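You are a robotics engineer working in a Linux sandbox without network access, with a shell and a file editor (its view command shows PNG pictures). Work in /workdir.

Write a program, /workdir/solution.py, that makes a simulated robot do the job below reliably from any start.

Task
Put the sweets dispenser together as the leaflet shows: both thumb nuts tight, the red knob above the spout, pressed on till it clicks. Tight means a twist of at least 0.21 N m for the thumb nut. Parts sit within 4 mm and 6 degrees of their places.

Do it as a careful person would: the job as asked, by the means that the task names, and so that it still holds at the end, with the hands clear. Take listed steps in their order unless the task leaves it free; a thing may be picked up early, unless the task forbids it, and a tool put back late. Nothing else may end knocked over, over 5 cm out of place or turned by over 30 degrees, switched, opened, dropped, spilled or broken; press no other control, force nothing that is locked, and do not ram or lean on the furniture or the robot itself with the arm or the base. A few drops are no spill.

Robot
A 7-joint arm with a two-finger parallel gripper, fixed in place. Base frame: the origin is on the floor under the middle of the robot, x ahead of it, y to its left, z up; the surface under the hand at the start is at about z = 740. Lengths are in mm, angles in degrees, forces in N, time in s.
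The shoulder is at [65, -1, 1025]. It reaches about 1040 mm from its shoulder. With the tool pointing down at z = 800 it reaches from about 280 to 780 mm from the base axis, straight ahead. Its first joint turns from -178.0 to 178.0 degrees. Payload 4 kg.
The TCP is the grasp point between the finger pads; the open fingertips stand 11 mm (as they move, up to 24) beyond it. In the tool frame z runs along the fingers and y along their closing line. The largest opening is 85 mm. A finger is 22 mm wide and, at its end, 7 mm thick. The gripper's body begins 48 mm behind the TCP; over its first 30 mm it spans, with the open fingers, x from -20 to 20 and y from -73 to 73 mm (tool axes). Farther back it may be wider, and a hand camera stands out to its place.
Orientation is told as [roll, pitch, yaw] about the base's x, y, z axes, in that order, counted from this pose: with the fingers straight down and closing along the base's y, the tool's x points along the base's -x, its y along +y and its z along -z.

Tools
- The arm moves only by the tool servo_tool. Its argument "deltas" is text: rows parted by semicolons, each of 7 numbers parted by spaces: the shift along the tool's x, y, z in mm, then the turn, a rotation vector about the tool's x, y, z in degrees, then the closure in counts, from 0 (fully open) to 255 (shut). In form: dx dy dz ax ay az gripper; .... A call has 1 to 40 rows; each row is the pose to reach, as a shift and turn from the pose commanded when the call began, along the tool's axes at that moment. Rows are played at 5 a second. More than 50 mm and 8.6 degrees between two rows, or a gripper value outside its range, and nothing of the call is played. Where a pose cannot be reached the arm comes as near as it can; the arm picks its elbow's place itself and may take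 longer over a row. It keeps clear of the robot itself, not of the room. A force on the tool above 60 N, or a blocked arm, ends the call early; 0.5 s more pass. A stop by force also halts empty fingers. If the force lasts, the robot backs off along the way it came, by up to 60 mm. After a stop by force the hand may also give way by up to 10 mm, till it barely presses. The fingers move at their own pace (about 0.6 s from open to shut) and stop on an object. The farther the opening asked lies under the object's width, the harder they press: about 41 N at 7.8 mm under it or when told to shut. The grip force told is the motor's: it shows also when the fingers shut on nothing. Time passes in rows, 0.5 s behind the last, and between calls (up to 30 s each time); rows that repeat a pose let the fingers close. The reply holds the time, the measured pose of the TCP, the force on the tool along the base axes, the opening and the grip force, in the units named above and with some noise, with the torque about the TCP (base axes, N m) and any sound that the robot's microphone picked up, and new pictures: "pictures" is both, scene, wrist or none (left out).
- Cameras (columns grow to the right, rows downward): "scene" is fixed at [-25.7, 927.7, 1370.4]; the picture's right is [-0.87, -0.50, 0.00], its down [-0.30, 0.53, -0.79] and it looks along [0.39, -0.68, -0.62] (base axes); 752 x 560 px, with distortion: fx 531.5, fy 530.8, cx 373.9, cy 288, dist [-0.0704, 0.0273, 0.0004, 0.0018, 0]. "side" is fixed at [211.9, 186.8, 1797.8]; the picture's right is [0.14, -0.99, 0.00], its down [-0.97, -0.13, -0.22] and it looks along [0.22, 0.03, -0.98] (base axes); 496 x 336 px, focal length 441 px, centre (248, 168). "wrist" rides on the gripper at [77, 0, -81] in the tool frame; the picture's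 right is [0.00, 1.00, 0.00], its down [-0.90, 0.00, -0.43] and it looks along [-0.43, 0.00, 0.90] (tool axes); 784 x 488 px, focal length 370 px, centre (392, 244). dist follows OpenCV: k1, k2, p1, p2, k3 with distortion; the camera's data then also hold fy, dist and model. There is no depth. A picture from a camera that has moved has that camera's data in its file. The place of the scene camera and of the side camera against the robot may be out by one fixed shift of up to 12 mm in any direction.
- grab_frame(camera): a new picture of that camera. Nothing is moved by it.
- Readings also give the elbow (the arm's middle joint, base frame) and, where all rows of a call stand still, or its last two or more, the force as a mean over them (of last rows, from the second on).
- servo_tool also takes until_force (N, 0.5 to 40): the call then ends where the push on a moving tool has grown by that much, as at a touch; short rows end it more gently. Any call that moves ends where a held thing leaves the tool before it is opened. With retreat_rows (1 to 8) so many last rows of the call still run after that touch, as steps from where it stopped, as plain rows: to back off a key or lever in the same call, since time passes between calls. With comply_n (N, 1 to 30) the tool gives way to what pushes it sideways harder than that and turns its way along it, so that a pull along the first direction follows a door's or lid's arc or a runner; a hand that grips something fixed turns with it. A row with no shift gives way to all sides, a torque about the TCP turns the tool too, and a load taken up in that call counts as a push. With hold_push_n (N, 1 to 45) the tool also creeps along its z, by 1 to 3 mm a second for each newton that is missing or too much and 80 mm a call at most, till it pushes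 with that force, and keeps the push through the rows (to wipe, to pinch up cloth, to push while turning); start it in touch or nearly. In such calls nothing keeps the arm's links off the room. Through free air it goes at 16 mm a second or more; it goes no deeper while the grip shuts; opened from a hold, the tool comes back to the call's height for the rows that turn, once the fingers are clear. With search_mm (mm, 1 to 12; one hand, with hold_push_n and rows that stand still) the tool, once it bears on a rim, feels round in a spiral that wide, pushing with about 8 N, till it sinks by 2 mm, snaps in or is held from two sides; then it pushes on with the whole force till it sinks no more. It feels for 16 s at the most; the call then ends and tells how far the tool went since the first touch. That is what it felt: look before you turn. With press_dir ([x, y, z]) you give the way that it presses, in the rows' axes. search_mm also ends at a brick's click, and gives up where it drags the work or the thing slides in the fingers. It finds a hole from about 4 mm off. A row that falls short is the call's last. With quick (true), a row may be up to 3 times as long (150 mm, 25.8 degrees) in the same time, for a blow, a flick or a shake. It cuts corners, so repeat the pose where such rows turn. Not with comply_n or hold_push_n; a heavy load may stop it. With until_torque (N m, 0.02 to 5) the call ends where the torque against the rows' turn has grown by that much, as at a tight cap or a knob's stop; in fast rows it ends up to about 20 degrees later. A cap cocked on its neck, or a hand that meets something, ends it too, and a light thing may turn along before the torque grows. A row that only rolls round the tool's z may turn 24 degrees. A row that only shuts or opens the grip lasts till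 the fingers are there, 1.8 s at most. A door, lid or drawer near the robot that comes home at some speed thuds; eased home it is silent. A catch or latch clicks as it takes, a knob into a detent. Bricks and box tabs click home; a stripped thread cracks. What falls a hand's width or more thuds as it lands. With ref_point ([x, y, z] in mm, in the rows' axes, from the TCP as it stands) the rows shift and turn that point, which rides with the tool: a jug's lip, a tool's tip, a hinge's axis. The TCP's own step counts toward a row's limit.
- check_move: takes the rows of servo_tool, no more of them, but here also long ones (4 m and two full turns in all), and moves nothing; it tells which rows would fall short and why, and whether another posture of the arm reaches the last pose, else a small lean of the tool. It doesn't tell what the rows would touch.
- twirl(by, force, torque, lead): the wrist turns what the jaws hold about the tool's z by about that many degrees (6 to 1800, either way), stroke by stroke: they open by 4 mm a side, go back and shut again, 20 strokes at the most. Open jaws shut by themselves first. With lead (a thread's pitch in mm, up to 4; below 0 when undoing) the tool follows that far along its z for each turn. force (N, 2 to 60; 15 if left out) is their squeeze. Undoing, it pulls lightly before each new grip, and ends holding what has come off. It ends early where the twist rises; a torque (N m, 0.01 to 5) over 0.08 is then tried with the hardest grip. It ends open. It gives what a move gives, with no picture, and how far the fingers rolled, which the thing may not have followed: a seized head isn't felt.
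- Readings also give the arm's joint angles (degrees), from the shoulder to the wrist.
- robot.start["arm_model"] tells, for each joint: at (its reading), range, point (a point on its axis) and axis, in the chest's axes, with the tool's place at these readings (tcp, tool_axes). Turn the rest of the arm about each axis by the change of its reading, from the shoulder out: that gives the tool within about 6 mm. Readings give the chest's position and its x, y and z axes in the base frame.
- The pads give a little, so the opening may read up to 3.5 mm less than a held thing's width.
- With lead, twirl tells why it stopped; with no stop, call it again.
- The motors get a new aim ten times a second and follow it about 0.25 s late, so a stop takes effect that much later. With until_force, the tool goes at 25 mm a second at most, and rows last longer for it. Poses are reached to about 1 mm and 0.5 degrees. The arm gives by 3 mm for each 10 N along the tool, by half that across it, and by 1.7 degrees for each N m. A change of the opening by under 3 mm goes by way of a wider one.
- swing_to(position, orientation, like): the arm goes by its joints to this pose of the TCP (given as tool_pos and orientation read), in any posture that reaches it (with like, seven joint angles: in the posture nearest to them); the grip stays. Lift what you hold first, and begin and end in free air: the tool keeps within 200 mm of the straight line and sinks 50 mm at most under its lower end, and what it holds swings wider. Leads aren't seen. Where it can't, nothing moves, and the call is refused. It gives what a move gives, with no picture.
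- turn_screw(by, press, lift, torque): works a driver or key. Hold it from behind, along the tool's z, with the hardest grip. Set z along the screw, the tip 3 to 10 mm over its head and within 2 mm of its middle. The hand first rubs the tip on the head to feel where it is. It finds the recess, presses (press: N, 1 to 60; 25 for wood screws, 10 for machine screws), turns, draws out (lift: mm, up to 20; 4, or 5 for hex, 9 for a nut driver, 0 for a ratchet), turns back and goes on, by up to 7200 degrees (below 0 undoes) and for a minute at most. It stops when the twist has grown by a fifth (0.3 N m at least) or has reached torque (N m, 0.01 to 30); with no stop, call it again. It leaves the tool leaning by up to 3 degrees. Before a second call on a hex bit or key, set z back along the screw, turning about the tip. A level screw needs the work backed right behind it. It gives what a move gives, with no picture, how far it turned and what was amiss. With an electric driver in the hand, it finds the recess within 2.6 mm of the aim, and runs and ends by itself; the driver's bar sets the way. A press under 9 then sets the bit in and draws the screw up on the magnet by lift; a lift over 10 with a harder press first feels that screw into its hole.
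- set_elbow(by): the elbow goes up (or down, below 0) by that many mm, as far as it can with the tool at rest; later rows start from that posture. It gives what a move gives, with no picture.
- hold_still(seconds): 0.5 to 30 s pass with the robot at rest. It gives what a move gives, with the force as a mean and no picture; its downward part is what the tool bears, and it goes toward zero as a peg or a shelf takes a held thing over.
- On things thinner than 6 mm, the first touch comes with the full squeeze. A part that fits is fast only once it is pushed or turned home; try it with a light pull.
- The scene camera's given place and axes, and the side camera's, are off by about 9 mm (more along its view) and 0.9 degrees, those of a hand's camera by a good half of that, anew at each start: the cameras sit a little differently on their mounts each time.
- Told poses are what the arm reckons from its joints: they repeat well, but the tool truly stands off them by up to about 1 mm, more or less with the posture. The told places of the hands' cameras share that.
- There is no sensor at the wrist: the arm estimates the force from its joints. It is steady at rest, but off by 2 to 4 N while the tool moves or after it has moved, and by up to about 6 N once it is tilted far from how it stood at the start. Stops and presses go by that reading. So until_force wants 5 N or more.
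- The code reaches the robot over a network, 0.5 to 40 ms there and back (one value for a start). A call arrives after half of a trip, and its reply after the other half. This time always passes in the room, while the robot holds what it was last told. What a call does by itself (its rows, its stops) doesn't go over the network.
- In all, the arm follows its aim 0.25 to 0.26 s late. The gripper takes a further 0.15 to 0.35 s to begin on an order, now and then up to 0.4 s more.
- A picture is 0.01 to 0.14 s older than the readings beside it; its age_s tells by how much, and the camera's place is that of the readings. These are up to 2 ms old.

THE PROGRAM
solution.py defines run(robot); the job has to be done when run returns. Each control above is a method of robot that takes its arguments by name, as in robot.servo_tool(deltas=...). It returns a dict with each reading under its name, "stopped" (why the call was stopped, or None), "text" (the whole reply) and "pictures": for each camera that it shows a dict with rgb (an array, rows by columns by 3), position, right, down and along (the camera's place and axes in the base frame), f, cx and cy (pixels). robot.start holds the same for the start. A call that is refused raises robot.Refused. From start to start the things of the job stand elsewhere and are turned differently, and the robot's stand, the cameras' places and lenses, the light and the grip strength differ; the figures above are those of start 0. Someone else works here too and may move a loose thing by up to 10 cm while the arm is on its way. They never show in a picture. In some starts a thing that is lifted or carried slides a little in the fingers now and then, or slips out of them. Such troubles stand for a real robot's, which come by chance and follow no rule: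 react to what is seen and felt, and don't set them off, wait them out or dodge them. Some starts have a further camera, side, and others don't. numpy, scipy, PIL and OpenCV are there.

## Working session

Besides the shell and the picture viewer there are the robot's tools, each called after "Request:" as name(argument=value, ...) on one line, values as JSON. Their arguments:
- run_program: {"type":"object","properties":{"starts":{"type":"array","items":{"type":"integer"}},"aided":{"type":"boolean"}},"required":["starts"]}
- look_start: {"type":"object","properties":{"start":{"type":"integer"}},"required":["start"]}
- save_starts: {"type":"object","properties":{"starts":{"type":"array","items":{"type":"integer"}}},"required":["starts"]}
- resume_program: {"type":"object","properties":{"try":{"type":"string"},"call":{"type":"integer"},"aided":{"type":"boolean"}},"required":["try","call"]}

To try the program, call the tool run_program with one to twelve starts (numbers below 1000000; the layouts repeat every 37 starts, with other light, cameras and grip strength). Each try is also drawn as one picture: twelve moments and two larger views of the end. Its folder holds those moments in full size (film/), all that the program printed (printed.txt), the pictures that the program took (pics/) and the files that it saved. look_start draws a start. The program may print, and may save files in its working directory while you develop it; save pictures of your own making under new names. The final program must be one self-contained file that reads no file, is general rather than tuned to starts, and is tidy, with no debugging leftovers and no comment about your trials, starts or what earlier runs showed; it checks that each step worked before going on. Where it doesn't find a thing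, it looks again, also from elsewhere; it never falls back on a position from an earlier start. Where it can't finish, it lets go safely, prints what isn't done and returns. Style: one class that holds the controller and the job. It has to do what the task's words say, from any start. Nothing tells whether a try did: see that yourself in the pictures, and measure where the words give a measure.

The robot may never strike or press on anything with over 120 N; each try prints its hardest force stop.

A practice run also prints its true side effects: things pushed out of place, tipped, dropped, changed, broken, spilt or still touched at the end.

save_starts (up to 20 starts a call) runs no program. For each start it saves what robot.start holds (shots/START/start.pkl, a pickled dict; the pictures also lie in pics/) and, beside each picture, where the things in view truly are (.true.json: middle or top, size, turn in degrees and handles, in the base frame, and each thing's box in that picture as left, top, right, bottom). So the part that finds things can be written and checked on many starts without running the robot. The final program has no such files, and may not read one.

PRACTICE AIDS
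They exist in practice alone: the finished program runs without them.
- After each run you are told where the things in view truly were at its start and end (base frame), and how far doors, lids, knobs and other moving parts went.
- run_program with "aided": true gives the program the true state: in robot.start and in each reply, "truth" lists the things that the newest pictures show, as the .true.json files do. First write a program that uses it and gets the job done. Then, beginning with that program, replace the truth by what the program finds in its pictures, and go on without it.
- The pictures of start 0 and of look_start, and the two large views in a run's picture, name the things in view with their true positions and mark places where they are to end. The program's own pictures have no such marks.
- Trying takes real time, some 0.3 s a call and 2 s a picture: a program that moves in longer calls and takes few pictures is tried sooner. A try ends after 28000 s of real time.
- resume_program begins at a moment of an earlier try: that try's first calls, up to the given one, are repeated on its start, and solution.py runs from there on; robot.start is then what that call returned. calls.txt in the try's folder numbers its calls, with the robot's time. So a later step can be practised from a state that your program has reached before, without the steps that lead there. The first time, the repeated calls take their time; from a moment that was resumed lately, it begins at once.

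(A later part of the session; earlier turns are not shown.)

```bash
cd /workdir; ls dev dev/src; wc -l dev/src/*.py; cat dev/src/p6*.py
```

```text
dev:
a.png
b0.png
b1.png
b2.png
base.py
build.py
core.py
crop.py
e1.py
e2.py
e3.py
e4.py
e5.py
ed.py
g1.py
g2.py
g3.py
g4.py
g5.py
g6.pkl
g6.py
g7.py
geo.py
harness.py
js.py
kin.py
lay.py
ld.py
m.png
m1.png
m1.py
m10.py
m11.py
m12.py
m2.py
m3.py
m4.py
m5.py
m6.py
m7.py
m8.py
m9.py
mont.py
mount9.npy
o1.txt
o2.txt
ortho.py
ov.py
reach.py
sheet.py
sheet0.png
sheet12.png
sheet24.png
sheet36.png
src
src_ctx2
src_ctx3
src_ctx4
stat.py
t.py
t10.py
t11.py
t12.py
t13.py
t14.py
t15.py
t2.py
t3.py
t4.py
t5.py
t6.py
t7.py
t8.py
t9.py
tri.py
v1.py
vis.py

dev/src:
p1.py
p1b.py
p2.py
p3.py
p4.py
p4b.py
p5.py
p6.py
  316 dev/src/p1.py
   81 dev/src/p1b.py
  152 dev/src/p2.py
  283 dev/src/p3.py
   86 dev/src/p4.py
  159 dev/src/p4b.py
  198 dev/src/p5.py
  136 dev/src/p6.py
 1411 total

    # ------------------------------------------------------------ the job

    def insert(self, thing, spin):
        """Lower the held part into its seat and let it go."""
        limit = min(0.5 * thing.way_in, 9)
        for count in range(6):
            touched = self.offer(spin)
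            if touched and count and self.shortfall() > limit:
                self.grope()
            if touched and self.shortfall() < limit:
                return self.release()
        raise RuntimeError('the %s does not go into its seat' % thing.name)

    def press_on(self, knob, spin):
        """Push the held knob onto the shaft till it clicks, and let it go."""
        self.sounds = ''
        for count in range(4):
            if self.offer(spin) and count and self.shortfall() > 12:
                self.grope()
            for force in (12, 20, 30):
                if 'snap' not in self.sounds and self.shortfall() < 12:
                    self.feel(self.tool @ pose(-12 * self.hold[:3, 2]), force, 1)
            if 'snap' in self.sounds:
                knob.fast = True
                return self.release()
        raise RuntimeError('the knob does not click')

    def start_thread(self, nut):
        """Set the held nut on its stud, and turn it till a light pull finds it caught."""
        for _ in range(4):
            if self.offer(turn(STROKE * Z)):
                axis = pose((self.tool @ self.hold)[:3, 3])
                self.play([axis @ turn(-angle * Z) @ inv(axis) @ self.tool
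                           for angle in np.linspace(0, 2 * STROKE, 10)[1:]])
                if not self.feel(shifted(self.tool, 7 * Z), 8, 0.7):
                    self.move(shifted(self.tool, -2 * Z))
                    self.held, nut.pose, nut.fell = None, self.tool @ self.hold, True
                    return self.fingers(33)
        raise RuntimeError('the %s does not catch on its stud' % nut.name)

    def tighten(self, nut):
        """Run a caught nut down in short strokes, which the hopper leaves room for, and tighten it."""
        def rolled(angle):
            return shifted(self.seat(nut) @ nut.grips[0].tool, 2 * Z, angle * Z)

        shut, wide = [round(255 * (1 - opening / OPEN)) for opening in (23, 33)]
        angles = np.linspace(STROKE, -STROKE, 4)
        self.move(rolled(STROKE), exact=True)
        for _ in range(6):
            self.play([rolled(a) for a in (*angles, *angles[::-1])] * 5, ([shut] * 4 + [wide] * 4) * 5)
        stops = 0
        for _ in range(25):
            self.move(rolled(30))
            reply = self.note(self.robot.twirl(by=60, force=15, torque=TIGHT, lead=1))
            stops = stops + 1 if 'twist' in (reply['stopped'] or '') else 0
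            if stops == 2:
                break
        nut.fast = stops == 2
        self.move(rolled(0))
        self.move(shifted(self.tool, 55 * Z))

    def seated(self, thing):
        shift, angle = mismatch(thing, thing.pose, self.seat(thing))
        return shift < 3.5 and (slant(thing.pose[:3, :3].T @ self.seat(thing)[:3, 2]) < 5
                                if len(thing.turns) > 6 else angle < 5 or thing.name == 'wheel')

    def confirm(self, thing):
        """Look at a part that has just been let go; True if it sits in its place."""
        view = self.look()
        self.follow_stand([view], thing)
        start = self.seat(thing) if 'nut' in thing.name else thing.pose
        frame, share = self.fit(thing, start, [view], [2, 2, 1.5, 2, 2, 2], NARROW)
        if share > 0.5:
            thing.pose = frame
        return share > 0.5 and self.seated(thing)

    def attempt(self, thing):
        """Take the next step towards having the part in its place; True once it is there."""
        self.locate(thing)
        if self.seated(thing) and thing.fast:
            return True
        plan = self.plan_fitting(thing)
        if plan is None:
            spot = self.free_spot(thing)
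            plan = self.plan(thing, thing.grips, lambda grip: self.resting_places(thing, grip, spot))
            if plan is None:
                raise RuntimeError('the %s cannot be gripped where it lies' % thing.name)
            self.pick(thing, plan)
            self.set_down()
            return False
        spin = turn(STROKE * Z) if 'nut' in thing.name else inv(self.seat(thing)) @ plan.goal
        self.pick(thing, plan)
        self.travel(self.seat_tool(spin, thing.way_in + 30), [self.seat_tool(spin, 0)])
        self.inspect(self.look())
        if 'nut' in thing.name:
            self.start_thread(thing)
            self.tighten(thing)
        elif thing.name == 'knob':
            self.press_on(thing, spin)
        else:
            self.insert(thing, spin)
        return self.confirm(thing) and thing.fast

    def install(self, thing):
        for count in range(10):
            try:
                if count:
                    self.back_off()
                if self.attempt(thing):
                    seat = self.seat(thing)
                    thing.pose = min((thing.pose @ spin for spin in thing.turns),
                                     key=lambda frame: apart(frame, seat)[1])
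                    thing.done = True
                    return print('The %s is in place.' % thing.name)
            except RuntimeError as setback:
                print('Setback: %s.' % setback)
        raise RuntimeError('the %s does not get into its place' % thing.name)

    def assemble(self):
        parts = [thing for thing in self.things.values() if thing.grips]
        try:
            self.take_stock()
            for thing in parts:
                self.install(thing)
        except (RuntimeError, LookupError, self.robot.Refused) as reason:
            print('Stopped, as %s. Not in place: %s.'
                  % (reason, ', '.join(thing.name for thing in parts if not thing.done)))
            with suppress(RuntimeError, self.robot.Refused):
                self.back_off()
        if not self.held:
            self.rise(1120)


def run(robot):
    Assembler(robot).assemble()
```

```bash
cd /workdir; cat dev/src/p5*.py
```

```text
    # ------------------------------------------------------------ planning

    def price(self, tool, way, length, opening, thing):
        """What it costs to have the tool at the pose, having come that far along the way."""
        hand, others = self.hand(opening), self.placed(thing)
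        if (self.room_for(hand, tool, []) < 2.5
                or self.wall_room(apply(tool, hand.rim - 110 * Z)).min() < 35):
            return math.inf
        cost = max(self.posture(shifted(tool, -back * way))[0] for back in (0, length))
        if cost == math.inf:
            return cost
        gap = min(self.room_for(hand, shifted(tool, -back), others)
                  for back in (0 * way, length / 2 * way, length * way, 40 * tool[:3, 2]))
        return cost + 6 * max(0, 5 - gap) if gap > 0.5 else math.inf

    def cheapest(self, thing, grip, options, opening, bound=math.inf):
        """The least cost under the bound of having a thing so gripped at a pose, and that pose.

        An option is a cost of its own, a pose, and the direction and length of the way there.
        """
        best = bound, None
        options = [(cost + 0.75 * slant(-(frame @ grip.tool)[:3, 2]), frame, way, length)
                   for cost, frame, way, length in options if (frame @ grip.tool)[2, 2] < -0.3]
        for cost, frame, way, length in sorted(options, key=lambda option: option[0]):
            if cost < best[0]:
                cost += self.price(frame @ grip.tool, way, length, opening, thing)
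                best = min(best, (cost, frame), key=lambda pair: pair[0])
        return best

    def plan(self, thing, grips, endings):
        """The cheapest way to take a thing to one of endings(grip), or None."""
        best, starts = Record(cost=math.inf), [thing.pose @ spin for spin in thing.turns]
        for grip in sorted(grips, key=lambda g: g.cost + min(slant(-(s @ g.tool)[:3, 2])
                                                             for s in starts)):
            options = [(grip.cost, start, (start @ grip.tool)[:3, 2], 60) for start in starts]
            cost, start = self.cheapest(thing, grip, options, grip.opening, best.cost)
            if start is not None:
                more, goal = self.cheapest(thing, grip, endings(grip), grip.width + 8, best.cost - cost)
                if goal is not None:
                    best = Record(cost=cost + more, grip=grip, start=start, goal=goal)
        return best if best.cost < math.inf else None

    def seat(self, thing):
        """Where a part belongs, given how the thing that receives it stands."""
        base = self.things[thing.base]
        yaw = bearing(base.pose[:3, 1]) - 90
        return pose(base.pose[:3, 3], rot(yaw * Z)) @ inv(base.seat) @ thing.seat

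    def plan_fitting(self, thing):
        """How to take a part straight to its seat.

        A nut is held so that the hand can turn it, the knob so that the camera sees it end on.
        """
        seat, grips, turns = self.seat(thing), thing.grips, thing.turns
        if 'nut' in thing.name:
            seat, grips, turns = shifted(seat, 6 * Z), grips[:1], turns[:1]
        if thing.name == 'knob':
            grips = [grip for grip in grips if slant(unit((grip.tool @ CAMERA)[:3, 3])) < 32]
        endings = [(0, seat @ spin, -seat[:3, 2], thing.way_in + 25) for spin in turns]
        return self.plan(thing, grips, lambda grip: endings)

    def resting_places(self, thing, grip, spot):
        """Ways to put a gripped thing down at the spot; the more upright, the cheaper."""
        found = []
        for lean in range(-60, 61, 15):
            axes = rot(lean * Y) @ DOWN @ grip.tool[:3, :3].T
            tilt = abs(slant(axes[:, 1]) - 90) if thing.name == 'wheel' else slant(axes[:, 2])
            centred = pose(-axes @ thing.shape.middle * [1, 1, 0]
                           - (thing.shape.rim @ axes[2]).min() * Z, axes)
            found += [(6 * tilt, pose(spot, rot(yaw * Z)) @ centred, -Z, 40) for yaw in range(0, 360, 45)]
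        return found

    def free_spot(self, thing):
        """The spot on the table, at a handy distance, with the most room round it."""
        others = np.vstack([apply(t.pose, t.shape.rim) for t in self.placed(thing)])

        def merit(spot):
            gap = norm((others - spot)[:, :2], axis=1).min() - thing.shape.radius
            return (min(gap, 110) - 0.25 * abs(norm(spot[:2]) - 540)
                    - 0.05 * norm(spot - thing.pose[:3, 3]))

        spots = [rot(side * Z) @ [radius, 0, TABLE]
                 for side in range(-180, 180, 4) for radius in range(425, 700, 25)]
        return max((spot for spot in spots if self.off_table(spot) < -130), key=merit)

    # ------------------------------------------------------------ handling

    def place_again(self, thing, spread, reaches):
        """Look for the pose of a thing that lies still; it has to be about where it was."""
        yaw = 0 if len(thing.turns) == 12 and abs(thing.pose[2, 2]) > 0.9 else spread
        frame, share = self.fit(thing, thing.pose, [self.look()], [spread, spread, 0, 0, 0, yaw], reaches)
        if share < 0.35:
            raise RuntimeError('the %s is not where it was' % thing.name)
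        return frame

    def pick(self, thing, plan):
        grip, thing.pose = plan.grip, plan.start
        tool = thing.pose @ grip.tool
        self.fingers(grip.opening)
        hovers = [tool @ pose(-back * Z) for back in (110, 85, 60)]
        self.travel(next(t for t in hovers if self.posture(t)[0] < math.inf), [tool])
        thing.pose = self.place_again(thing, 5, WIDE)
        self.feel(thing.pose @ grip.tool @ pose(-28 * Z), 10, 5)
        thing.pose = self.place_again(thing, 2, NARROW)
        tool = thing.pose @ grip.tool
        self.move(tool @ pose(-28 * Z), exact=True)
        if not self.feel(tool, 10, 3) and apart(self.tool, tool)[0] > 3:
            raise RuntimeError('the fingers met something on their way to the %s' % thing.name)
        self.move(tool, exact=True)
        self.grip, self.least, hold = grip, max(0.7, grip.width - 5), inv(self.tool) @ thing.pose
        self.fingers(0)
        if not self.least < self.opening < grip.width + 5:
            raise RuntimeError('the fingers missed the %s' % thing.name)
        self.place_again(thing, 2, NARROW)
        self.held, self.hold = thing, hold
        self.move(self.within_reach(shifted(self.tool, 30 * Z), 728))

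    def inspect(self, view):
        """Find how the held thing sits in the fingers: it may have slid down or swung between them."""
        thing, closing = self.held, view.tool[:3, 1]
        across = unit(np.cross(closing, Z))
        axes = np.c_[across, closing, np.cross(across, closing)]
        pivot, best = apply(view.tool, (fingertip(self.opening) - 6) * Z), (0, self.hold)
        for drop in (0, 2.5, 5, 7.5, 10):
            frame, share = self.fit(thing, shifted(view.tool @ self.hold, -drop * axes[:, 2]), [view],
                                    [0.5, 0.5, 1, 0.6, 1.5, 0.6], NARROW, pivot, axes)
            best = max(best, (share - 0.05 * (drop > 0), inv(view.tool) @ frame),
                       key=lambda guess: guess[0])
        self.hold = best[1]

    def follow_stand(self, views, thing):
        """Fit the stand, with all that is on it, and then the thing that is to receive the part."""
        stand, base = self.things['stand'], self.things[thing.base]
        frame, share = self.fit(stand, stand.pose, views, [1.5, 1.5, 0, 0, 0, 0.5], NARROW)
        if share > 0.5:
            change = frame @ inv(stand.pose)
            for other in self.placed():
                if other.done or other is stand:
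                    other.pose = change @ other.pose
        if base is not stand:
            frame, share = self.fit(base, base.pose, views, [0.7, 0.7, 0, 0, 0, 0.7], NARROW[1:])
            if share > 0.5:
                base.pose = frame

    def seat_tool(self, spin, back):
        """The tool pose that has the held part so far short of its seat."""
        return self.seat(self.held) @ pose(back * Z) @ spin @ inv(self.hold)

    def shortfall(self):
        return (inv(self.seat(self.held)) @ self.tool @ self.hold)[2, 3]

    def offer(self, spin):
        """Line the held part up with its seat, and feel its way in till it meets something."""
        thing = self.held
        self.move(self.seat_tool(spin, thing.way_in + 10))
        view = self.look()
        self.inspect(view)
        self.follow_stand([view], thing)
        self.move(self.seat_tool(spin, thing.way_in + 4), exact=True)
        return not self.feel(self.seat_tool(spin, -7), 7, 1.5)

    def grope(self):
        """Let the held part, which bears on a rim, feel round for its opening."""
        way = -self.seat(self.held)[:3, 2] @ self.tool[:3, :3]
        self.play([self.tool] * 3, hold_push_n=8, search_mm=4, press_dir=way.round(4).tolist())

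    def release(self):
        thing, self.held = self.held, None
        thing.pose, thing.fell = self.tool @ self.hold, True
        self.fingers(self.grip.width + 8)
        self.move(self.within_reach(self.tool @ pose(-55 * Z), 728))

    def set_down(self):
        """Put the held thing down on a free spot of the table."""
        thing, grip = self.held, Record(tool=inv(self.hold))
        places = self.resting_places(thing, grip, self.free_spot(thing))
        goal = self.cheapest(thing, grip, places, self.grip.width + 8)[1]
        if goal is None:
            raise RuntimeError('there is no place to put the %s down' % thing.name)
        self.travel(shifted(goal, 30 * Z) @ grip.tool, [goal @ grip.tool])
        self.feel(shifted(goal, -12 * Z) @ grip.tool, 6, 2)
        self.release()
        thing.fell = slant(thing.pose[:3, 2]) > 8 or thing.name == 'ticket'

    def back_off(self):
        """After a setback: put down what is held, or open the fingers and draw them back."""
        if self.held:
            self.move(self.tool @ pose(self.hold[:3, 2] * self.way_out()))
            self.set_down()
        elif self.tool[2, 3] < 1100:
            self.fingers(max(self.opening, self.grip.width) + 8)
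            self.move(self.within_reach(self.tool @ pose(-50 * Z), 728))

    def way_out(self):
        """How far the held part has to go back to be free of its seat."""
        place = (inv(self.seat(self.held)) @ self.tool @ self.hold)[:3, 3]
        return max(0, self.held.way_in + 20 - place[2]) if norm(place[:2]) < 20 else 0
```

```bash
cd /workdir; cat dev/src/p1.py dev/src/p1b.py
```

```text
"""Put the sweets dispenser together with a 7-joint arm and its wrist camera.

Every part has a model of convex solids.  The models' edges are fitted to the
pictures to find the parts, on the table and in the fingers; their solids keep
the hand clear of things.  Lengths are in mm and angles in degrees; a pose is a
4 x 4 matrix.
"""
import math
from contextlib import suppress
from functools import lru_cache
from itertools import product
from types import SimpleNamespace as Record

import cv2
import numpy as np
from numpy.linalg import inv, norm
from scipy.spatial import ConvexHull
from scipy.spatial.transform import Rotation

X, Y, Z = np.eye(3)
DOWN = np.diag([-1.0, 1.0, -1.0])       # the tool's axes at orientation [0, 0, 0]
TABLE = 740.0
REACH = 1300                            # how far from the base the table is charted
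OPEN = 85.2                             # the largest opening of the fingers
STROKE = 33.0                           # how far the hand can roll either way beside the hopper
TIGHT = 0.33                            # the twist in N m to which the nuts are tightened
LEANING = np.array([[1, 0, 0, 0], [0, 0.9962, -0.0872, 0],     # the ticket's pose in its rest
                    [0, 0.0872, 0.9962, 5], [0, 0, 0, 1]])
WIDE = (12, 8, 6, 4, 3, 2, 2)           # how far edges are looked for, in pixels, round by round
NARROW = (6, 4, 3, 2, 2)
CAMERA = np.array([[0, -0.9031, -0.4295, 77],   # the wrist camera's pose in the tool frame
                   [1, 0, 0, 0], [0, -0.4295, 0.9031, -81], [0, 0, 0, 1]])


# ---------------------------------------------------------------- poses

def rot(vector):
    return Rotation.from_rotvec(vector, degrees=True).as_matrix()


def rotvec(matrix):
    return Rotation.from_matrix(matrix).as_rotvec(degrees=True)


def unit(vectors):
    return vectors / np.maximum(norm(vectors, axis=-1, keepdims=True), 1e-12)


def wrap(angle, period=360):
    return (angle + period / 2) % period - period / 2


def pose(place=(0, 0, 0), axes=np.eye(3)):
    matrix = np.eye(4)
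    matrix[:3, :3], matrix[:3, 3] = axes, place
    return matrix


def turn(vector):
    return pose(axes=rot(vector))


def shifted(frame, shift, vector=(0, 0, 0)):
    """The pose moved, and turned about its own origin, along the outer axes."""
    return pose(frame[:3, 3] + shift, rot(vector) @ frame[:3, :3])


def apply(frame, points):
    return np.asarray(points, float) @ frame[:3, :3].T + frame[:3, 3]


def apart(a, b):
    """The distance and the angle between two poses."""
    return norm(a[:3, 3] - b[:3, 3]), norm(rotvec(a[:3, :3].T @ b[:3, :3]))


def between(a, b, step=40.0, angle=7.0):
    """Evenly spaced poses on the straight way from a to b, without a."""
    shift, vector = b[:3, 3] - a[:3, 3], rotvec(b[:3, :3] @ a[:3, :3].T)
    count = max(1, math.ceil(max(norm(shift) / step, norm(vector) / angle)))
    return [shifted(a, shift * i / count, vector * i / count) for i in range(1, count + 1)]


def bearing(vector):
    return math.degrees(math.atan2(vector[1], vector[0]))


def slant(vector):
    """The angle between a unit vector and the upward vertical."""
    return math.degrees(math.acos(max(-1, min(1, vector[2]))))


def lean_and_yaw(tool):
    """Split the tool's orientation into a yaw with the fingers down, followed by a lean."""
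    axis = np.cross(-Z, tool[:3, 2])
    lean = unit(axis) * math.degrees(math.atan2(norm(axis), -tool[2, 2]))
    return lean, bearing((rot(-lean) @ tool[:3, :3] @ DOWN)[:, 0])


# ---------------------------------------------------------------- solids

def box(x0, x1, y0, y1, z0, z1):
    return np.array(list(product((x0, x1), (y0, y1), (z0, z1))), float)


def level(outline, height, axis=2):
    return np.insert(np.array(outline, float), axis, height, axis=1)


def prism(outline, low, high, axis=2):
    return np.vstack([level(outline, low, axis), level(outline, high, axis)])


def circle(radius, x=0.0, corners=24):
    angles = np.arange(corners) * 2 * np.pi / corners
    return np.c_[x + radius * np.cos(angles), radius * np.sin(angles)]


def rectangle(x, y):
    return np.array([[-x, -y], [x, -y], [x, y], [-x, y]], float)


def rounded(x, y, radius):
    arc = circle(radius)[:7] + [x - radius, y - radius]
    return np.vstack([arc, arc[::-1] * [-1, 1], -arc, arc[::-1] * [1, -1]])


def mirrored(*solids, axis=0):
    return [s * np.where(np.arange(3) == axis, sign, 1) for s in solids for sign in (1, -1)]


def walls(x, y, thickness, low, high):
    return (mirrored(box(x - thickness, x, -y, y, low, high))
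            + mirrored(box(-x, x, y - thickness, y, low, high), axis=1))


def body(solids):
    """The face planes of convex solids, and where each solid's planes begin."""
    planes = [np.unique(ConvexHull(s).equations.round(5), axis=0) for s in solids]
    return np.vstack(planes), np.cumsum([0] + [len(p) for p in planes[:-1]])


def outside(solid_body, points):
    """How far the points lie outside the body at least; below zero they are inside."""
    planes, first = solid_body
    return np.maximum.reduceat(points @ planes[:, :3].T + planes[:, 3], first, axis=1).min(1)


def hidden(solid_body, points, eye):
    """Which points the body hides from the eye."""
    planes, first = solid_body
    a, b = points @ planes[:, :3].T + planes[:, 3], planes[:, :3] @ eye + planes[:, 3]
    cut = a / np.where(np.abs(a - b) < 1e-9, 1e-9, a - b)
    enter = np.maximum.reduceat(np.where(a > 0, np.where(b > 0, 2, cut), 0), first, axis=1)
    leave = np.minimum.reduceat(np.where((a <= 0) & (b > 0), cut, 1), first, axis=1)
    return (enter < leave).any(1)


def dotted(a, b, gap, *more):
    """Rows of a point and the direction along the line from a to b, each followed by more."""
    count = max(1, round(norm(b - a) / gap))
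    return [np.r_[(a + (b - a) * (i + 0.5) / count, unit(b - a)) + more] for i in range(count)]


def edge_rows(solids, gap):
    """Points along the solids' edges, with the direction and the two faces' normals."""
    rows = []
    for solid in solids:
        hull = ConvexHull(solid)
        for face, side in product(range(len(hull.simplices)), range(3)):
            other = hull.neighbors[face, side]
            normals = hull.equations[face, :3], hull.equations[other, :3]
            if other > face and normals[0] @ normals[1] < 0.9999:
                rows += dotted(*solid[np.delete(hull.simplices[face], side)], gap, *normals)
    return np.array(rows)


def shape(solids, lines=(), plain=(), clear=(), bulk=None, gap=2.5):
    """A model: solids with edges, drawn lines, solids without edges and see-through solids.

    The hand keeps clear of all these solids or, if it is given, of the bulk.
    """
    opaque, whole = body([*solids, *plain]), bulk or [*solids, *plain, *clear]
    rows = edge_rows(solids, gap)
    rows = rows[np.sort(np.unique(rows[:, :3].round(1), axis=0, return_index=True)[1])]
    points, along, left, right = np.split(rows, 4, axis=1)
    angles = (np.arange(24)[:, None, None] + 0.37) * np.pi / 12
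    ring = np.cos(angles) * left + np.sin(angles) * np.cross(along, left)
    free = np.array([outside(opaque, points + 0.2 * ray) > 1e-3 for ray in ring])
    smooth = (left * right).sum(1) > 0.93       # such an edge shows only as an outline
    rows = np.c_[points, along, unit((ring * free[..., None]).sum(0)),
                 rows[:, 6:] * smooth[:, None]]
    rows = list(rows[free.any(0) & (smooth | (np.abs(free.sum(0) - 12) > 1))])
    for line in lines:
        for a, b in zip(line, np.roll(line, 1, 0)):
            rows += dotted(a, b, gap, Z if a[2] > 1 else -Z, np.zeros(6))
    points, along, out, left, right = np.split(np.array(rows), 5, axis=1)
    rim = np.vstack([edge_rows(whole, 3 * gap)[:, :3], *whole])
    rim = rim[np.unique((rim / 3).round(), axis=0, return_index=True)[1]]
    middle = (rim.min(0) + rim.max(0)) / 2
    return Record(points=points, along=along, out=out, left=left, right=right, opaque=opaque,
                  solids=[*solids, *plain], whole=body(whole), rim=rim, middle=middle,
                  radius=norm(rim - middle, axis=1).max())


def room(shape_a, pose_a, shape_b, pose_b):
    """How much room there is between two posed shapes at least."""
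    frame = inv(pose_b) @ pose_a
    rough = outside(shape_b.whole, apply(frame, [shape_a.middle]))[0] - shape_a.radius
    if rough > 60:
        return rough
    return min(outside(shape_b.whole, apply(frame, shape_a.rim)).min(),
               outside(shape_a.whole, apply(inv(frame), shape_b.rim)).min())


# ---------------------------------------------------------------- the hand and the things

def fingertip(opening):
    """How far the fingertips stand beyond the TCP."""
    return math.sqrt(57.5 ** 2 - (37 - (OPEN - opening) / 2) ** 2) - 33.5


@lru_cache(maxsize=None)
def hand_shape(opening):
    """The gripper with its camera and the wrist, in the tool frame."""
    y, tip, share = opening / 2, fingertip(opening), opening / OPEN
    knuckle = -64 - 24 * share
    pad = box(-11, 11, y, y + 7.5, tip - 38, tip)
    back = box(-8, 8, y + 7, y + 14.5, tip - 38, tip - 4)
    finger = np.vstack([box(-12, 12, y + 6, y + 16, tip - 40, tip - 32),
                        box(-14, 14, y + 16, y + 31, tip - 58, tip - 46)])
    links = np.vstack([box(-19.5, 19.5, y + 18, y + 31, tip - 58, tip - 45),
                       box(-19.5, 19.5, 7, 63 + 10 * share, knuckle - 7, knuckle + 7),
                       box(-19.5, 19.5, 7, 37, -95, -70)])
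    mounts = [box(62, 102, -20, 20, -115, -75), box(30, 85, -47, 47, -160, -110),
              box(-62, -30, -18, 18, -125, -81)]
    wrist = [prism(circle(38, corners=12), -140, -78), prism(circle(49, corners=12), -360, -140)]
    return shape(mirrored(pad, axis=1), plain=mirrored(back, finger, links, axis=1),
                 clear=mounts + wrist, gap=4)


def stand_shape():
    """Origin on the table under the pocket, x along the posts, the spout towards -y."""
    return shape([box(-40, 40, -40, 40, 10.2, 70), *walls(40, 40, 8.5, 70, 78.9),
                  *[w - 98 * Y for w in walls(49.9, 30.4, 3.3, 10.2, 15.7)],
                  *mirrored(prism(circle(7.9, 97), 10.2, 123.3),
                            prism(circle(2.9, 97), 123.3, 134.2))],
                 lines=[level(rectangle(20, 20), 70), level(rectangle(113.2, 86.8) - [0, 43.8], 10.2)],
                 plain=[box(-115, 115, -132.5, 44.5, 0, 10.2), box(-22, 22, -71, -38, 38, 60)])


def dish_shape():
    return shape([prism(rounded(44.7, 25.2, 9.2), 2.7, 21.2)],
                 lines=[level(rounded(43.5, 24, 8), 21.2)], plain=[box(-40, 40, -21, 21, 0, 3)],
                 bulk=[*walls(45, 25.5, 2, 0, 21.2), box(-45, 45, -25.5, 25.5, 0, 2.5)])


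def housing_shape():
    """The slots for the wheel's shaft are in the walls at +y and -y."""
    side = prism([[25, 0], [29, 0], [29, 53], [27, 53], [25, 49.8]], -29, 29, 1)
    cheek = prism([[4.5, 0], [25, 0], [25, 53], [7.8, 53], [4.5, 46.7]], 25, 29, 1)
    sill = box(-5.5, 5.5, 25, 29, 0, 25.5)
    return shape(mirrored(side, *mirrored(cheek, axis=1)) + mirrored(sill, axis=1), gap=2)


def wheel_shape():
    """Origin amid the paddles, one of them upright, the long end of the shaft towards -y."""
    half = np.array([[21, -20.5], [21, 20.5], [18, 23.5], [-18, 23.5]])
    blade = prism(np.vstack([half, -half]), -1.55, 1.55)
    shaft = np.vstack([prism(circle(4), -50.2, 33, 1), prism(circle(2.5), -52.2, -50.2, 1)])
    return shape([blade @ rot(angle * Y) for angle in (30, 90, 150)] + [shaft], gap=1.5)


def hopper_shape():
    return shape(walls(29, 29, 3, 0, 12)
                 + mirrored(box(29, 109.9, -20, 20, 0, 4.8), box(43, 52, -12, 12, 40, 45)),
                 lines=[*mirrored(level(circle(3.75, 97, 16), 4.8)),
                        level(rectangle(54.8, 28.7), 114), level(rectangle(52.5, 26.4), 114)],
                 clear=[box(-55, 55, -29, 29, 12, 39), *walls(55, 29, 2.5, 39, 114.6)])


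def baffle_shape():
    roof = prism([[-20, 0], [20, 0], [20, 2.6], [0, 16], [-20, 2.6]], -24.5, 24.5, 1)
    return shape([roof, box(-50.5, 50.5, -5, 5, 0, 6), prism(circle(3.7), 5, 39.5),
                  box(-6.6, 6.6, -11.6, 11.6, 38.5, 59.7)], gap=2)


def lid_shape():
    return shape([box(-56.7, 56.7, -30.6, 30.6, 9, 11.7), *walls(41, 7.2, 3.5, 11.7, 27.9)],
                 plain=[box(-51, 51, -25, 25, 0, 9)], gap=2)


def nut_shape():
    return shape([prism(circle(13), 3.3, 14.8), prism(circle(10), 0, 3.3)],
                 lines=[level(circle(3.1, corners=12), z) for z in (0, 14.8)])


def knob_shape():
    """The bore opens at z = 0."""
    return shape([prism(circle(16.4), 0.2, 23.4)], lines=[level(circle(4.2), 0.2)])


def ticket_shape():
    return shape([box(-35, 35, -1.55, 1.55, 0, 50)], gap=1.5)


def rest_shape(*ticket):
    blocks = mirrored(box(-30, 30, 2.5, 18, 0, 16), axis=1)
    return shape([*blocks, *ticket], bulk=blocks, gap=1.5)


def easel_shape():
    """The leaflet leans back towards +y."""
    board = prism([[-96.5, 0], [-94, 0], [96.5, 262], [96.5, 265]], -210, 210, 0)
    base = box(-210, 210, -96.5, 96.5, 0, 2)
    return shape([board], plain=[base], bulk=[np.vstack([board, base])], gap=8)


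def pinch(centre, axis, width, opening, depths, cost=0):
    """Grips from all round whose pads close along the axis, the tips so deep beyond the centre."""
    grips = []
    for side, lean, depth in product((1, -1), range(0, 360, 15), depths):
        ahead = rot(lean * axis) @ (-X if axis[2] else -Z)
        tool = pose(centre + ahead * (depth - fingertip(width)),
                    np.c_[np.cross(side * axis, ahead), side * axis, ahead])
        grips.append(Record(tool=tool, width=width, opening=opening,
                            cost=cost + 4 * (depths[0] - depth)))
    return grips


def resting_poses(model, turns):
    """The different ways in which a model can lie on the table, the steadiest first."""
    planes = np.unique(ConvexHull(model.rim).equations.round(4), axis=0)
    centre = np.average([s.mean(0) for s in model.solids], 0,
                        [ConvexHull(s).volume for s in model.solids])
    heights = -(planes @ [*centre, 1])
    found = []
    for height, plane in sorted(zip(heights, planes), key=lambda pair: pair[0]):
        up = -plane[:3]
        if ((planes @ [*(centre - height * up), 1]).max() < 0.05
                and all(f[2, :3] @ spin[:3, :3] @ up < 0.96 for f in found for spin in turns)):
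            side = unit(np.cross(Y if abs(up[1]) < 0.9 else Z, up))
            found.append(pose((TABLE - plane[3]) * Z, np.array([side, np.cross(up, side), up])))
    return found


def mismatch(thing, a, b):
    """The distance and the angle between two poses of a thing, as far as its shape tells."""
    middle = pose(thing.shape.middle)
    return min((apart(a @ spin @ middle, b @ middle) for spin in thing.turns), key=lambda gap: gap[1])


def catalogue():
    """The things, the parts among them in the leaflet's order.

    turns leave a thing's shape as it is; seat is a part's place in the stand's frame, way_in the
    length of its last straight way there, and base the thing that receives it.
    """
    def thing(name, model, colour, turns=180 * Z, seat=np.eye(4), way_in=0, base='stand', grips=()):
        grips = [g for g in grips
                 if all(room(hand_shape(g.opening), g.tool @ pose(-back * Z), model, np.eye(4)) > 1.5
                        for back in (0, 15, 40))]
        turns = [turn(i * turns) for i in range(round(360 / norm(turns)))]
        rests = resting_poses(model, turns)
        usual = rests[0] if name == 'wheel' else pose(TABLE * Z)
        return name, Record(name=name, shape=model, colour=colour, turns=turns, seat=seat,
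                            way_in=way_in, base=base, grips=grips, rests=rests, usual=usual,
                            pose=None, fell=False, fast=len(turns) < 12, done=False)

    nut_grips = pinch(9.5 * Z, Y, 27.5, 46, (4.5, 1, -2))
    return dict([
        thing('stand', stand_shape(), 'any', 360 * Z),
        thing('leaflet', easel_shape(), 'any', 360 * Z),
        thing('rest', rest_shape(), 'any'),
        thing('rest with ticket', rest_shape(apply(LEANING, ticket_shape().solids[0])), 'any', 360 * Z),
        thing('dish', dish_shape(), 'any', seat=pose([0, -98, 10.2]), way_in=6,
              grips=pinch([0, -24.5, 15], Y, 2, 22, (7, 3, -1))
              + pinch([44, 0, 15], X, 2, 22, (7, 3, -1), 40) + pinch(12 * Z, Y, 51, 70, (6, 0), 60)),
        thing('housing', housing_shape(), 'any', seat=pose(70 * Z), way_in=9,
              grips=pinch(36 * Z, X, 58, 78, (12, 4)) + pinch(36 * Z, Y, 58, 78, (12, 4), 10)),
        thing('wheel', wheel_shape(), 'blue', 60 * Y, pose(99.5 * Z), 45, 'housing',
              pinch(16 * Z, X, 3, 11, (4.5, 2, 0))),
        thing('hopper', hopper_shape(), 'red', seat=pose(123.3 * Z), way_in=12,
              grips=pinch(100 * Z, Y, 58, 80, (15, 8))
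              + pinch([53.7, 0, 104], X, 2.5, 24, (16, 8, 0), 60)),
        thing('left nut', nut_shape(), 'yellow', 30 * Z, pose([-97, 0, 128.1]), 7, grips=nut_grips),
        thing('right nut', nut_shape(), 'yellow', 30 * Z, pose([97, 0, 128.1], rot(180 * Z)), 7,
              grips=nut_grips),
        thing('knob', knob_shape(), 'red', 30 * Z, pose([0, -35, 99.5], rot(90 * X)), 19, 'wheel',
              pinch(13 * Z, Y, 33, 52, (9, 5, 1))),
        thing('baffle', baffle_shape(), 'yellow', seat=pose(168.3 * Z), way_in=71, base='hopper',
              grips=pinch(50 * Z, X, 13.4, 34, (10, 5, 0)) + pinch(50 * Z, Y, 23.8, 40, (10, 5, 0), 30)
              + pinch(8 * Z, Y, 49, 68, (5, 0), 80)),
        thing('lid', lid_shape(), 'red', seat=pose(230.3 * Z), way_in=9, base='hopper',
              grips=pinch(21 * Z, Y, 14.6, 36, (7, 3, -1)) + pinch(10 * Z, Y, 61.5, 80, (8, 3), 80)),
        thing('ticket', ticket_shape(), 'any', seat=pose(242.3 * Z), way_in=17, base='lid',
              grips=pinch(38 * Z, Y, 3, 26, (11, 6, 0)))])
```

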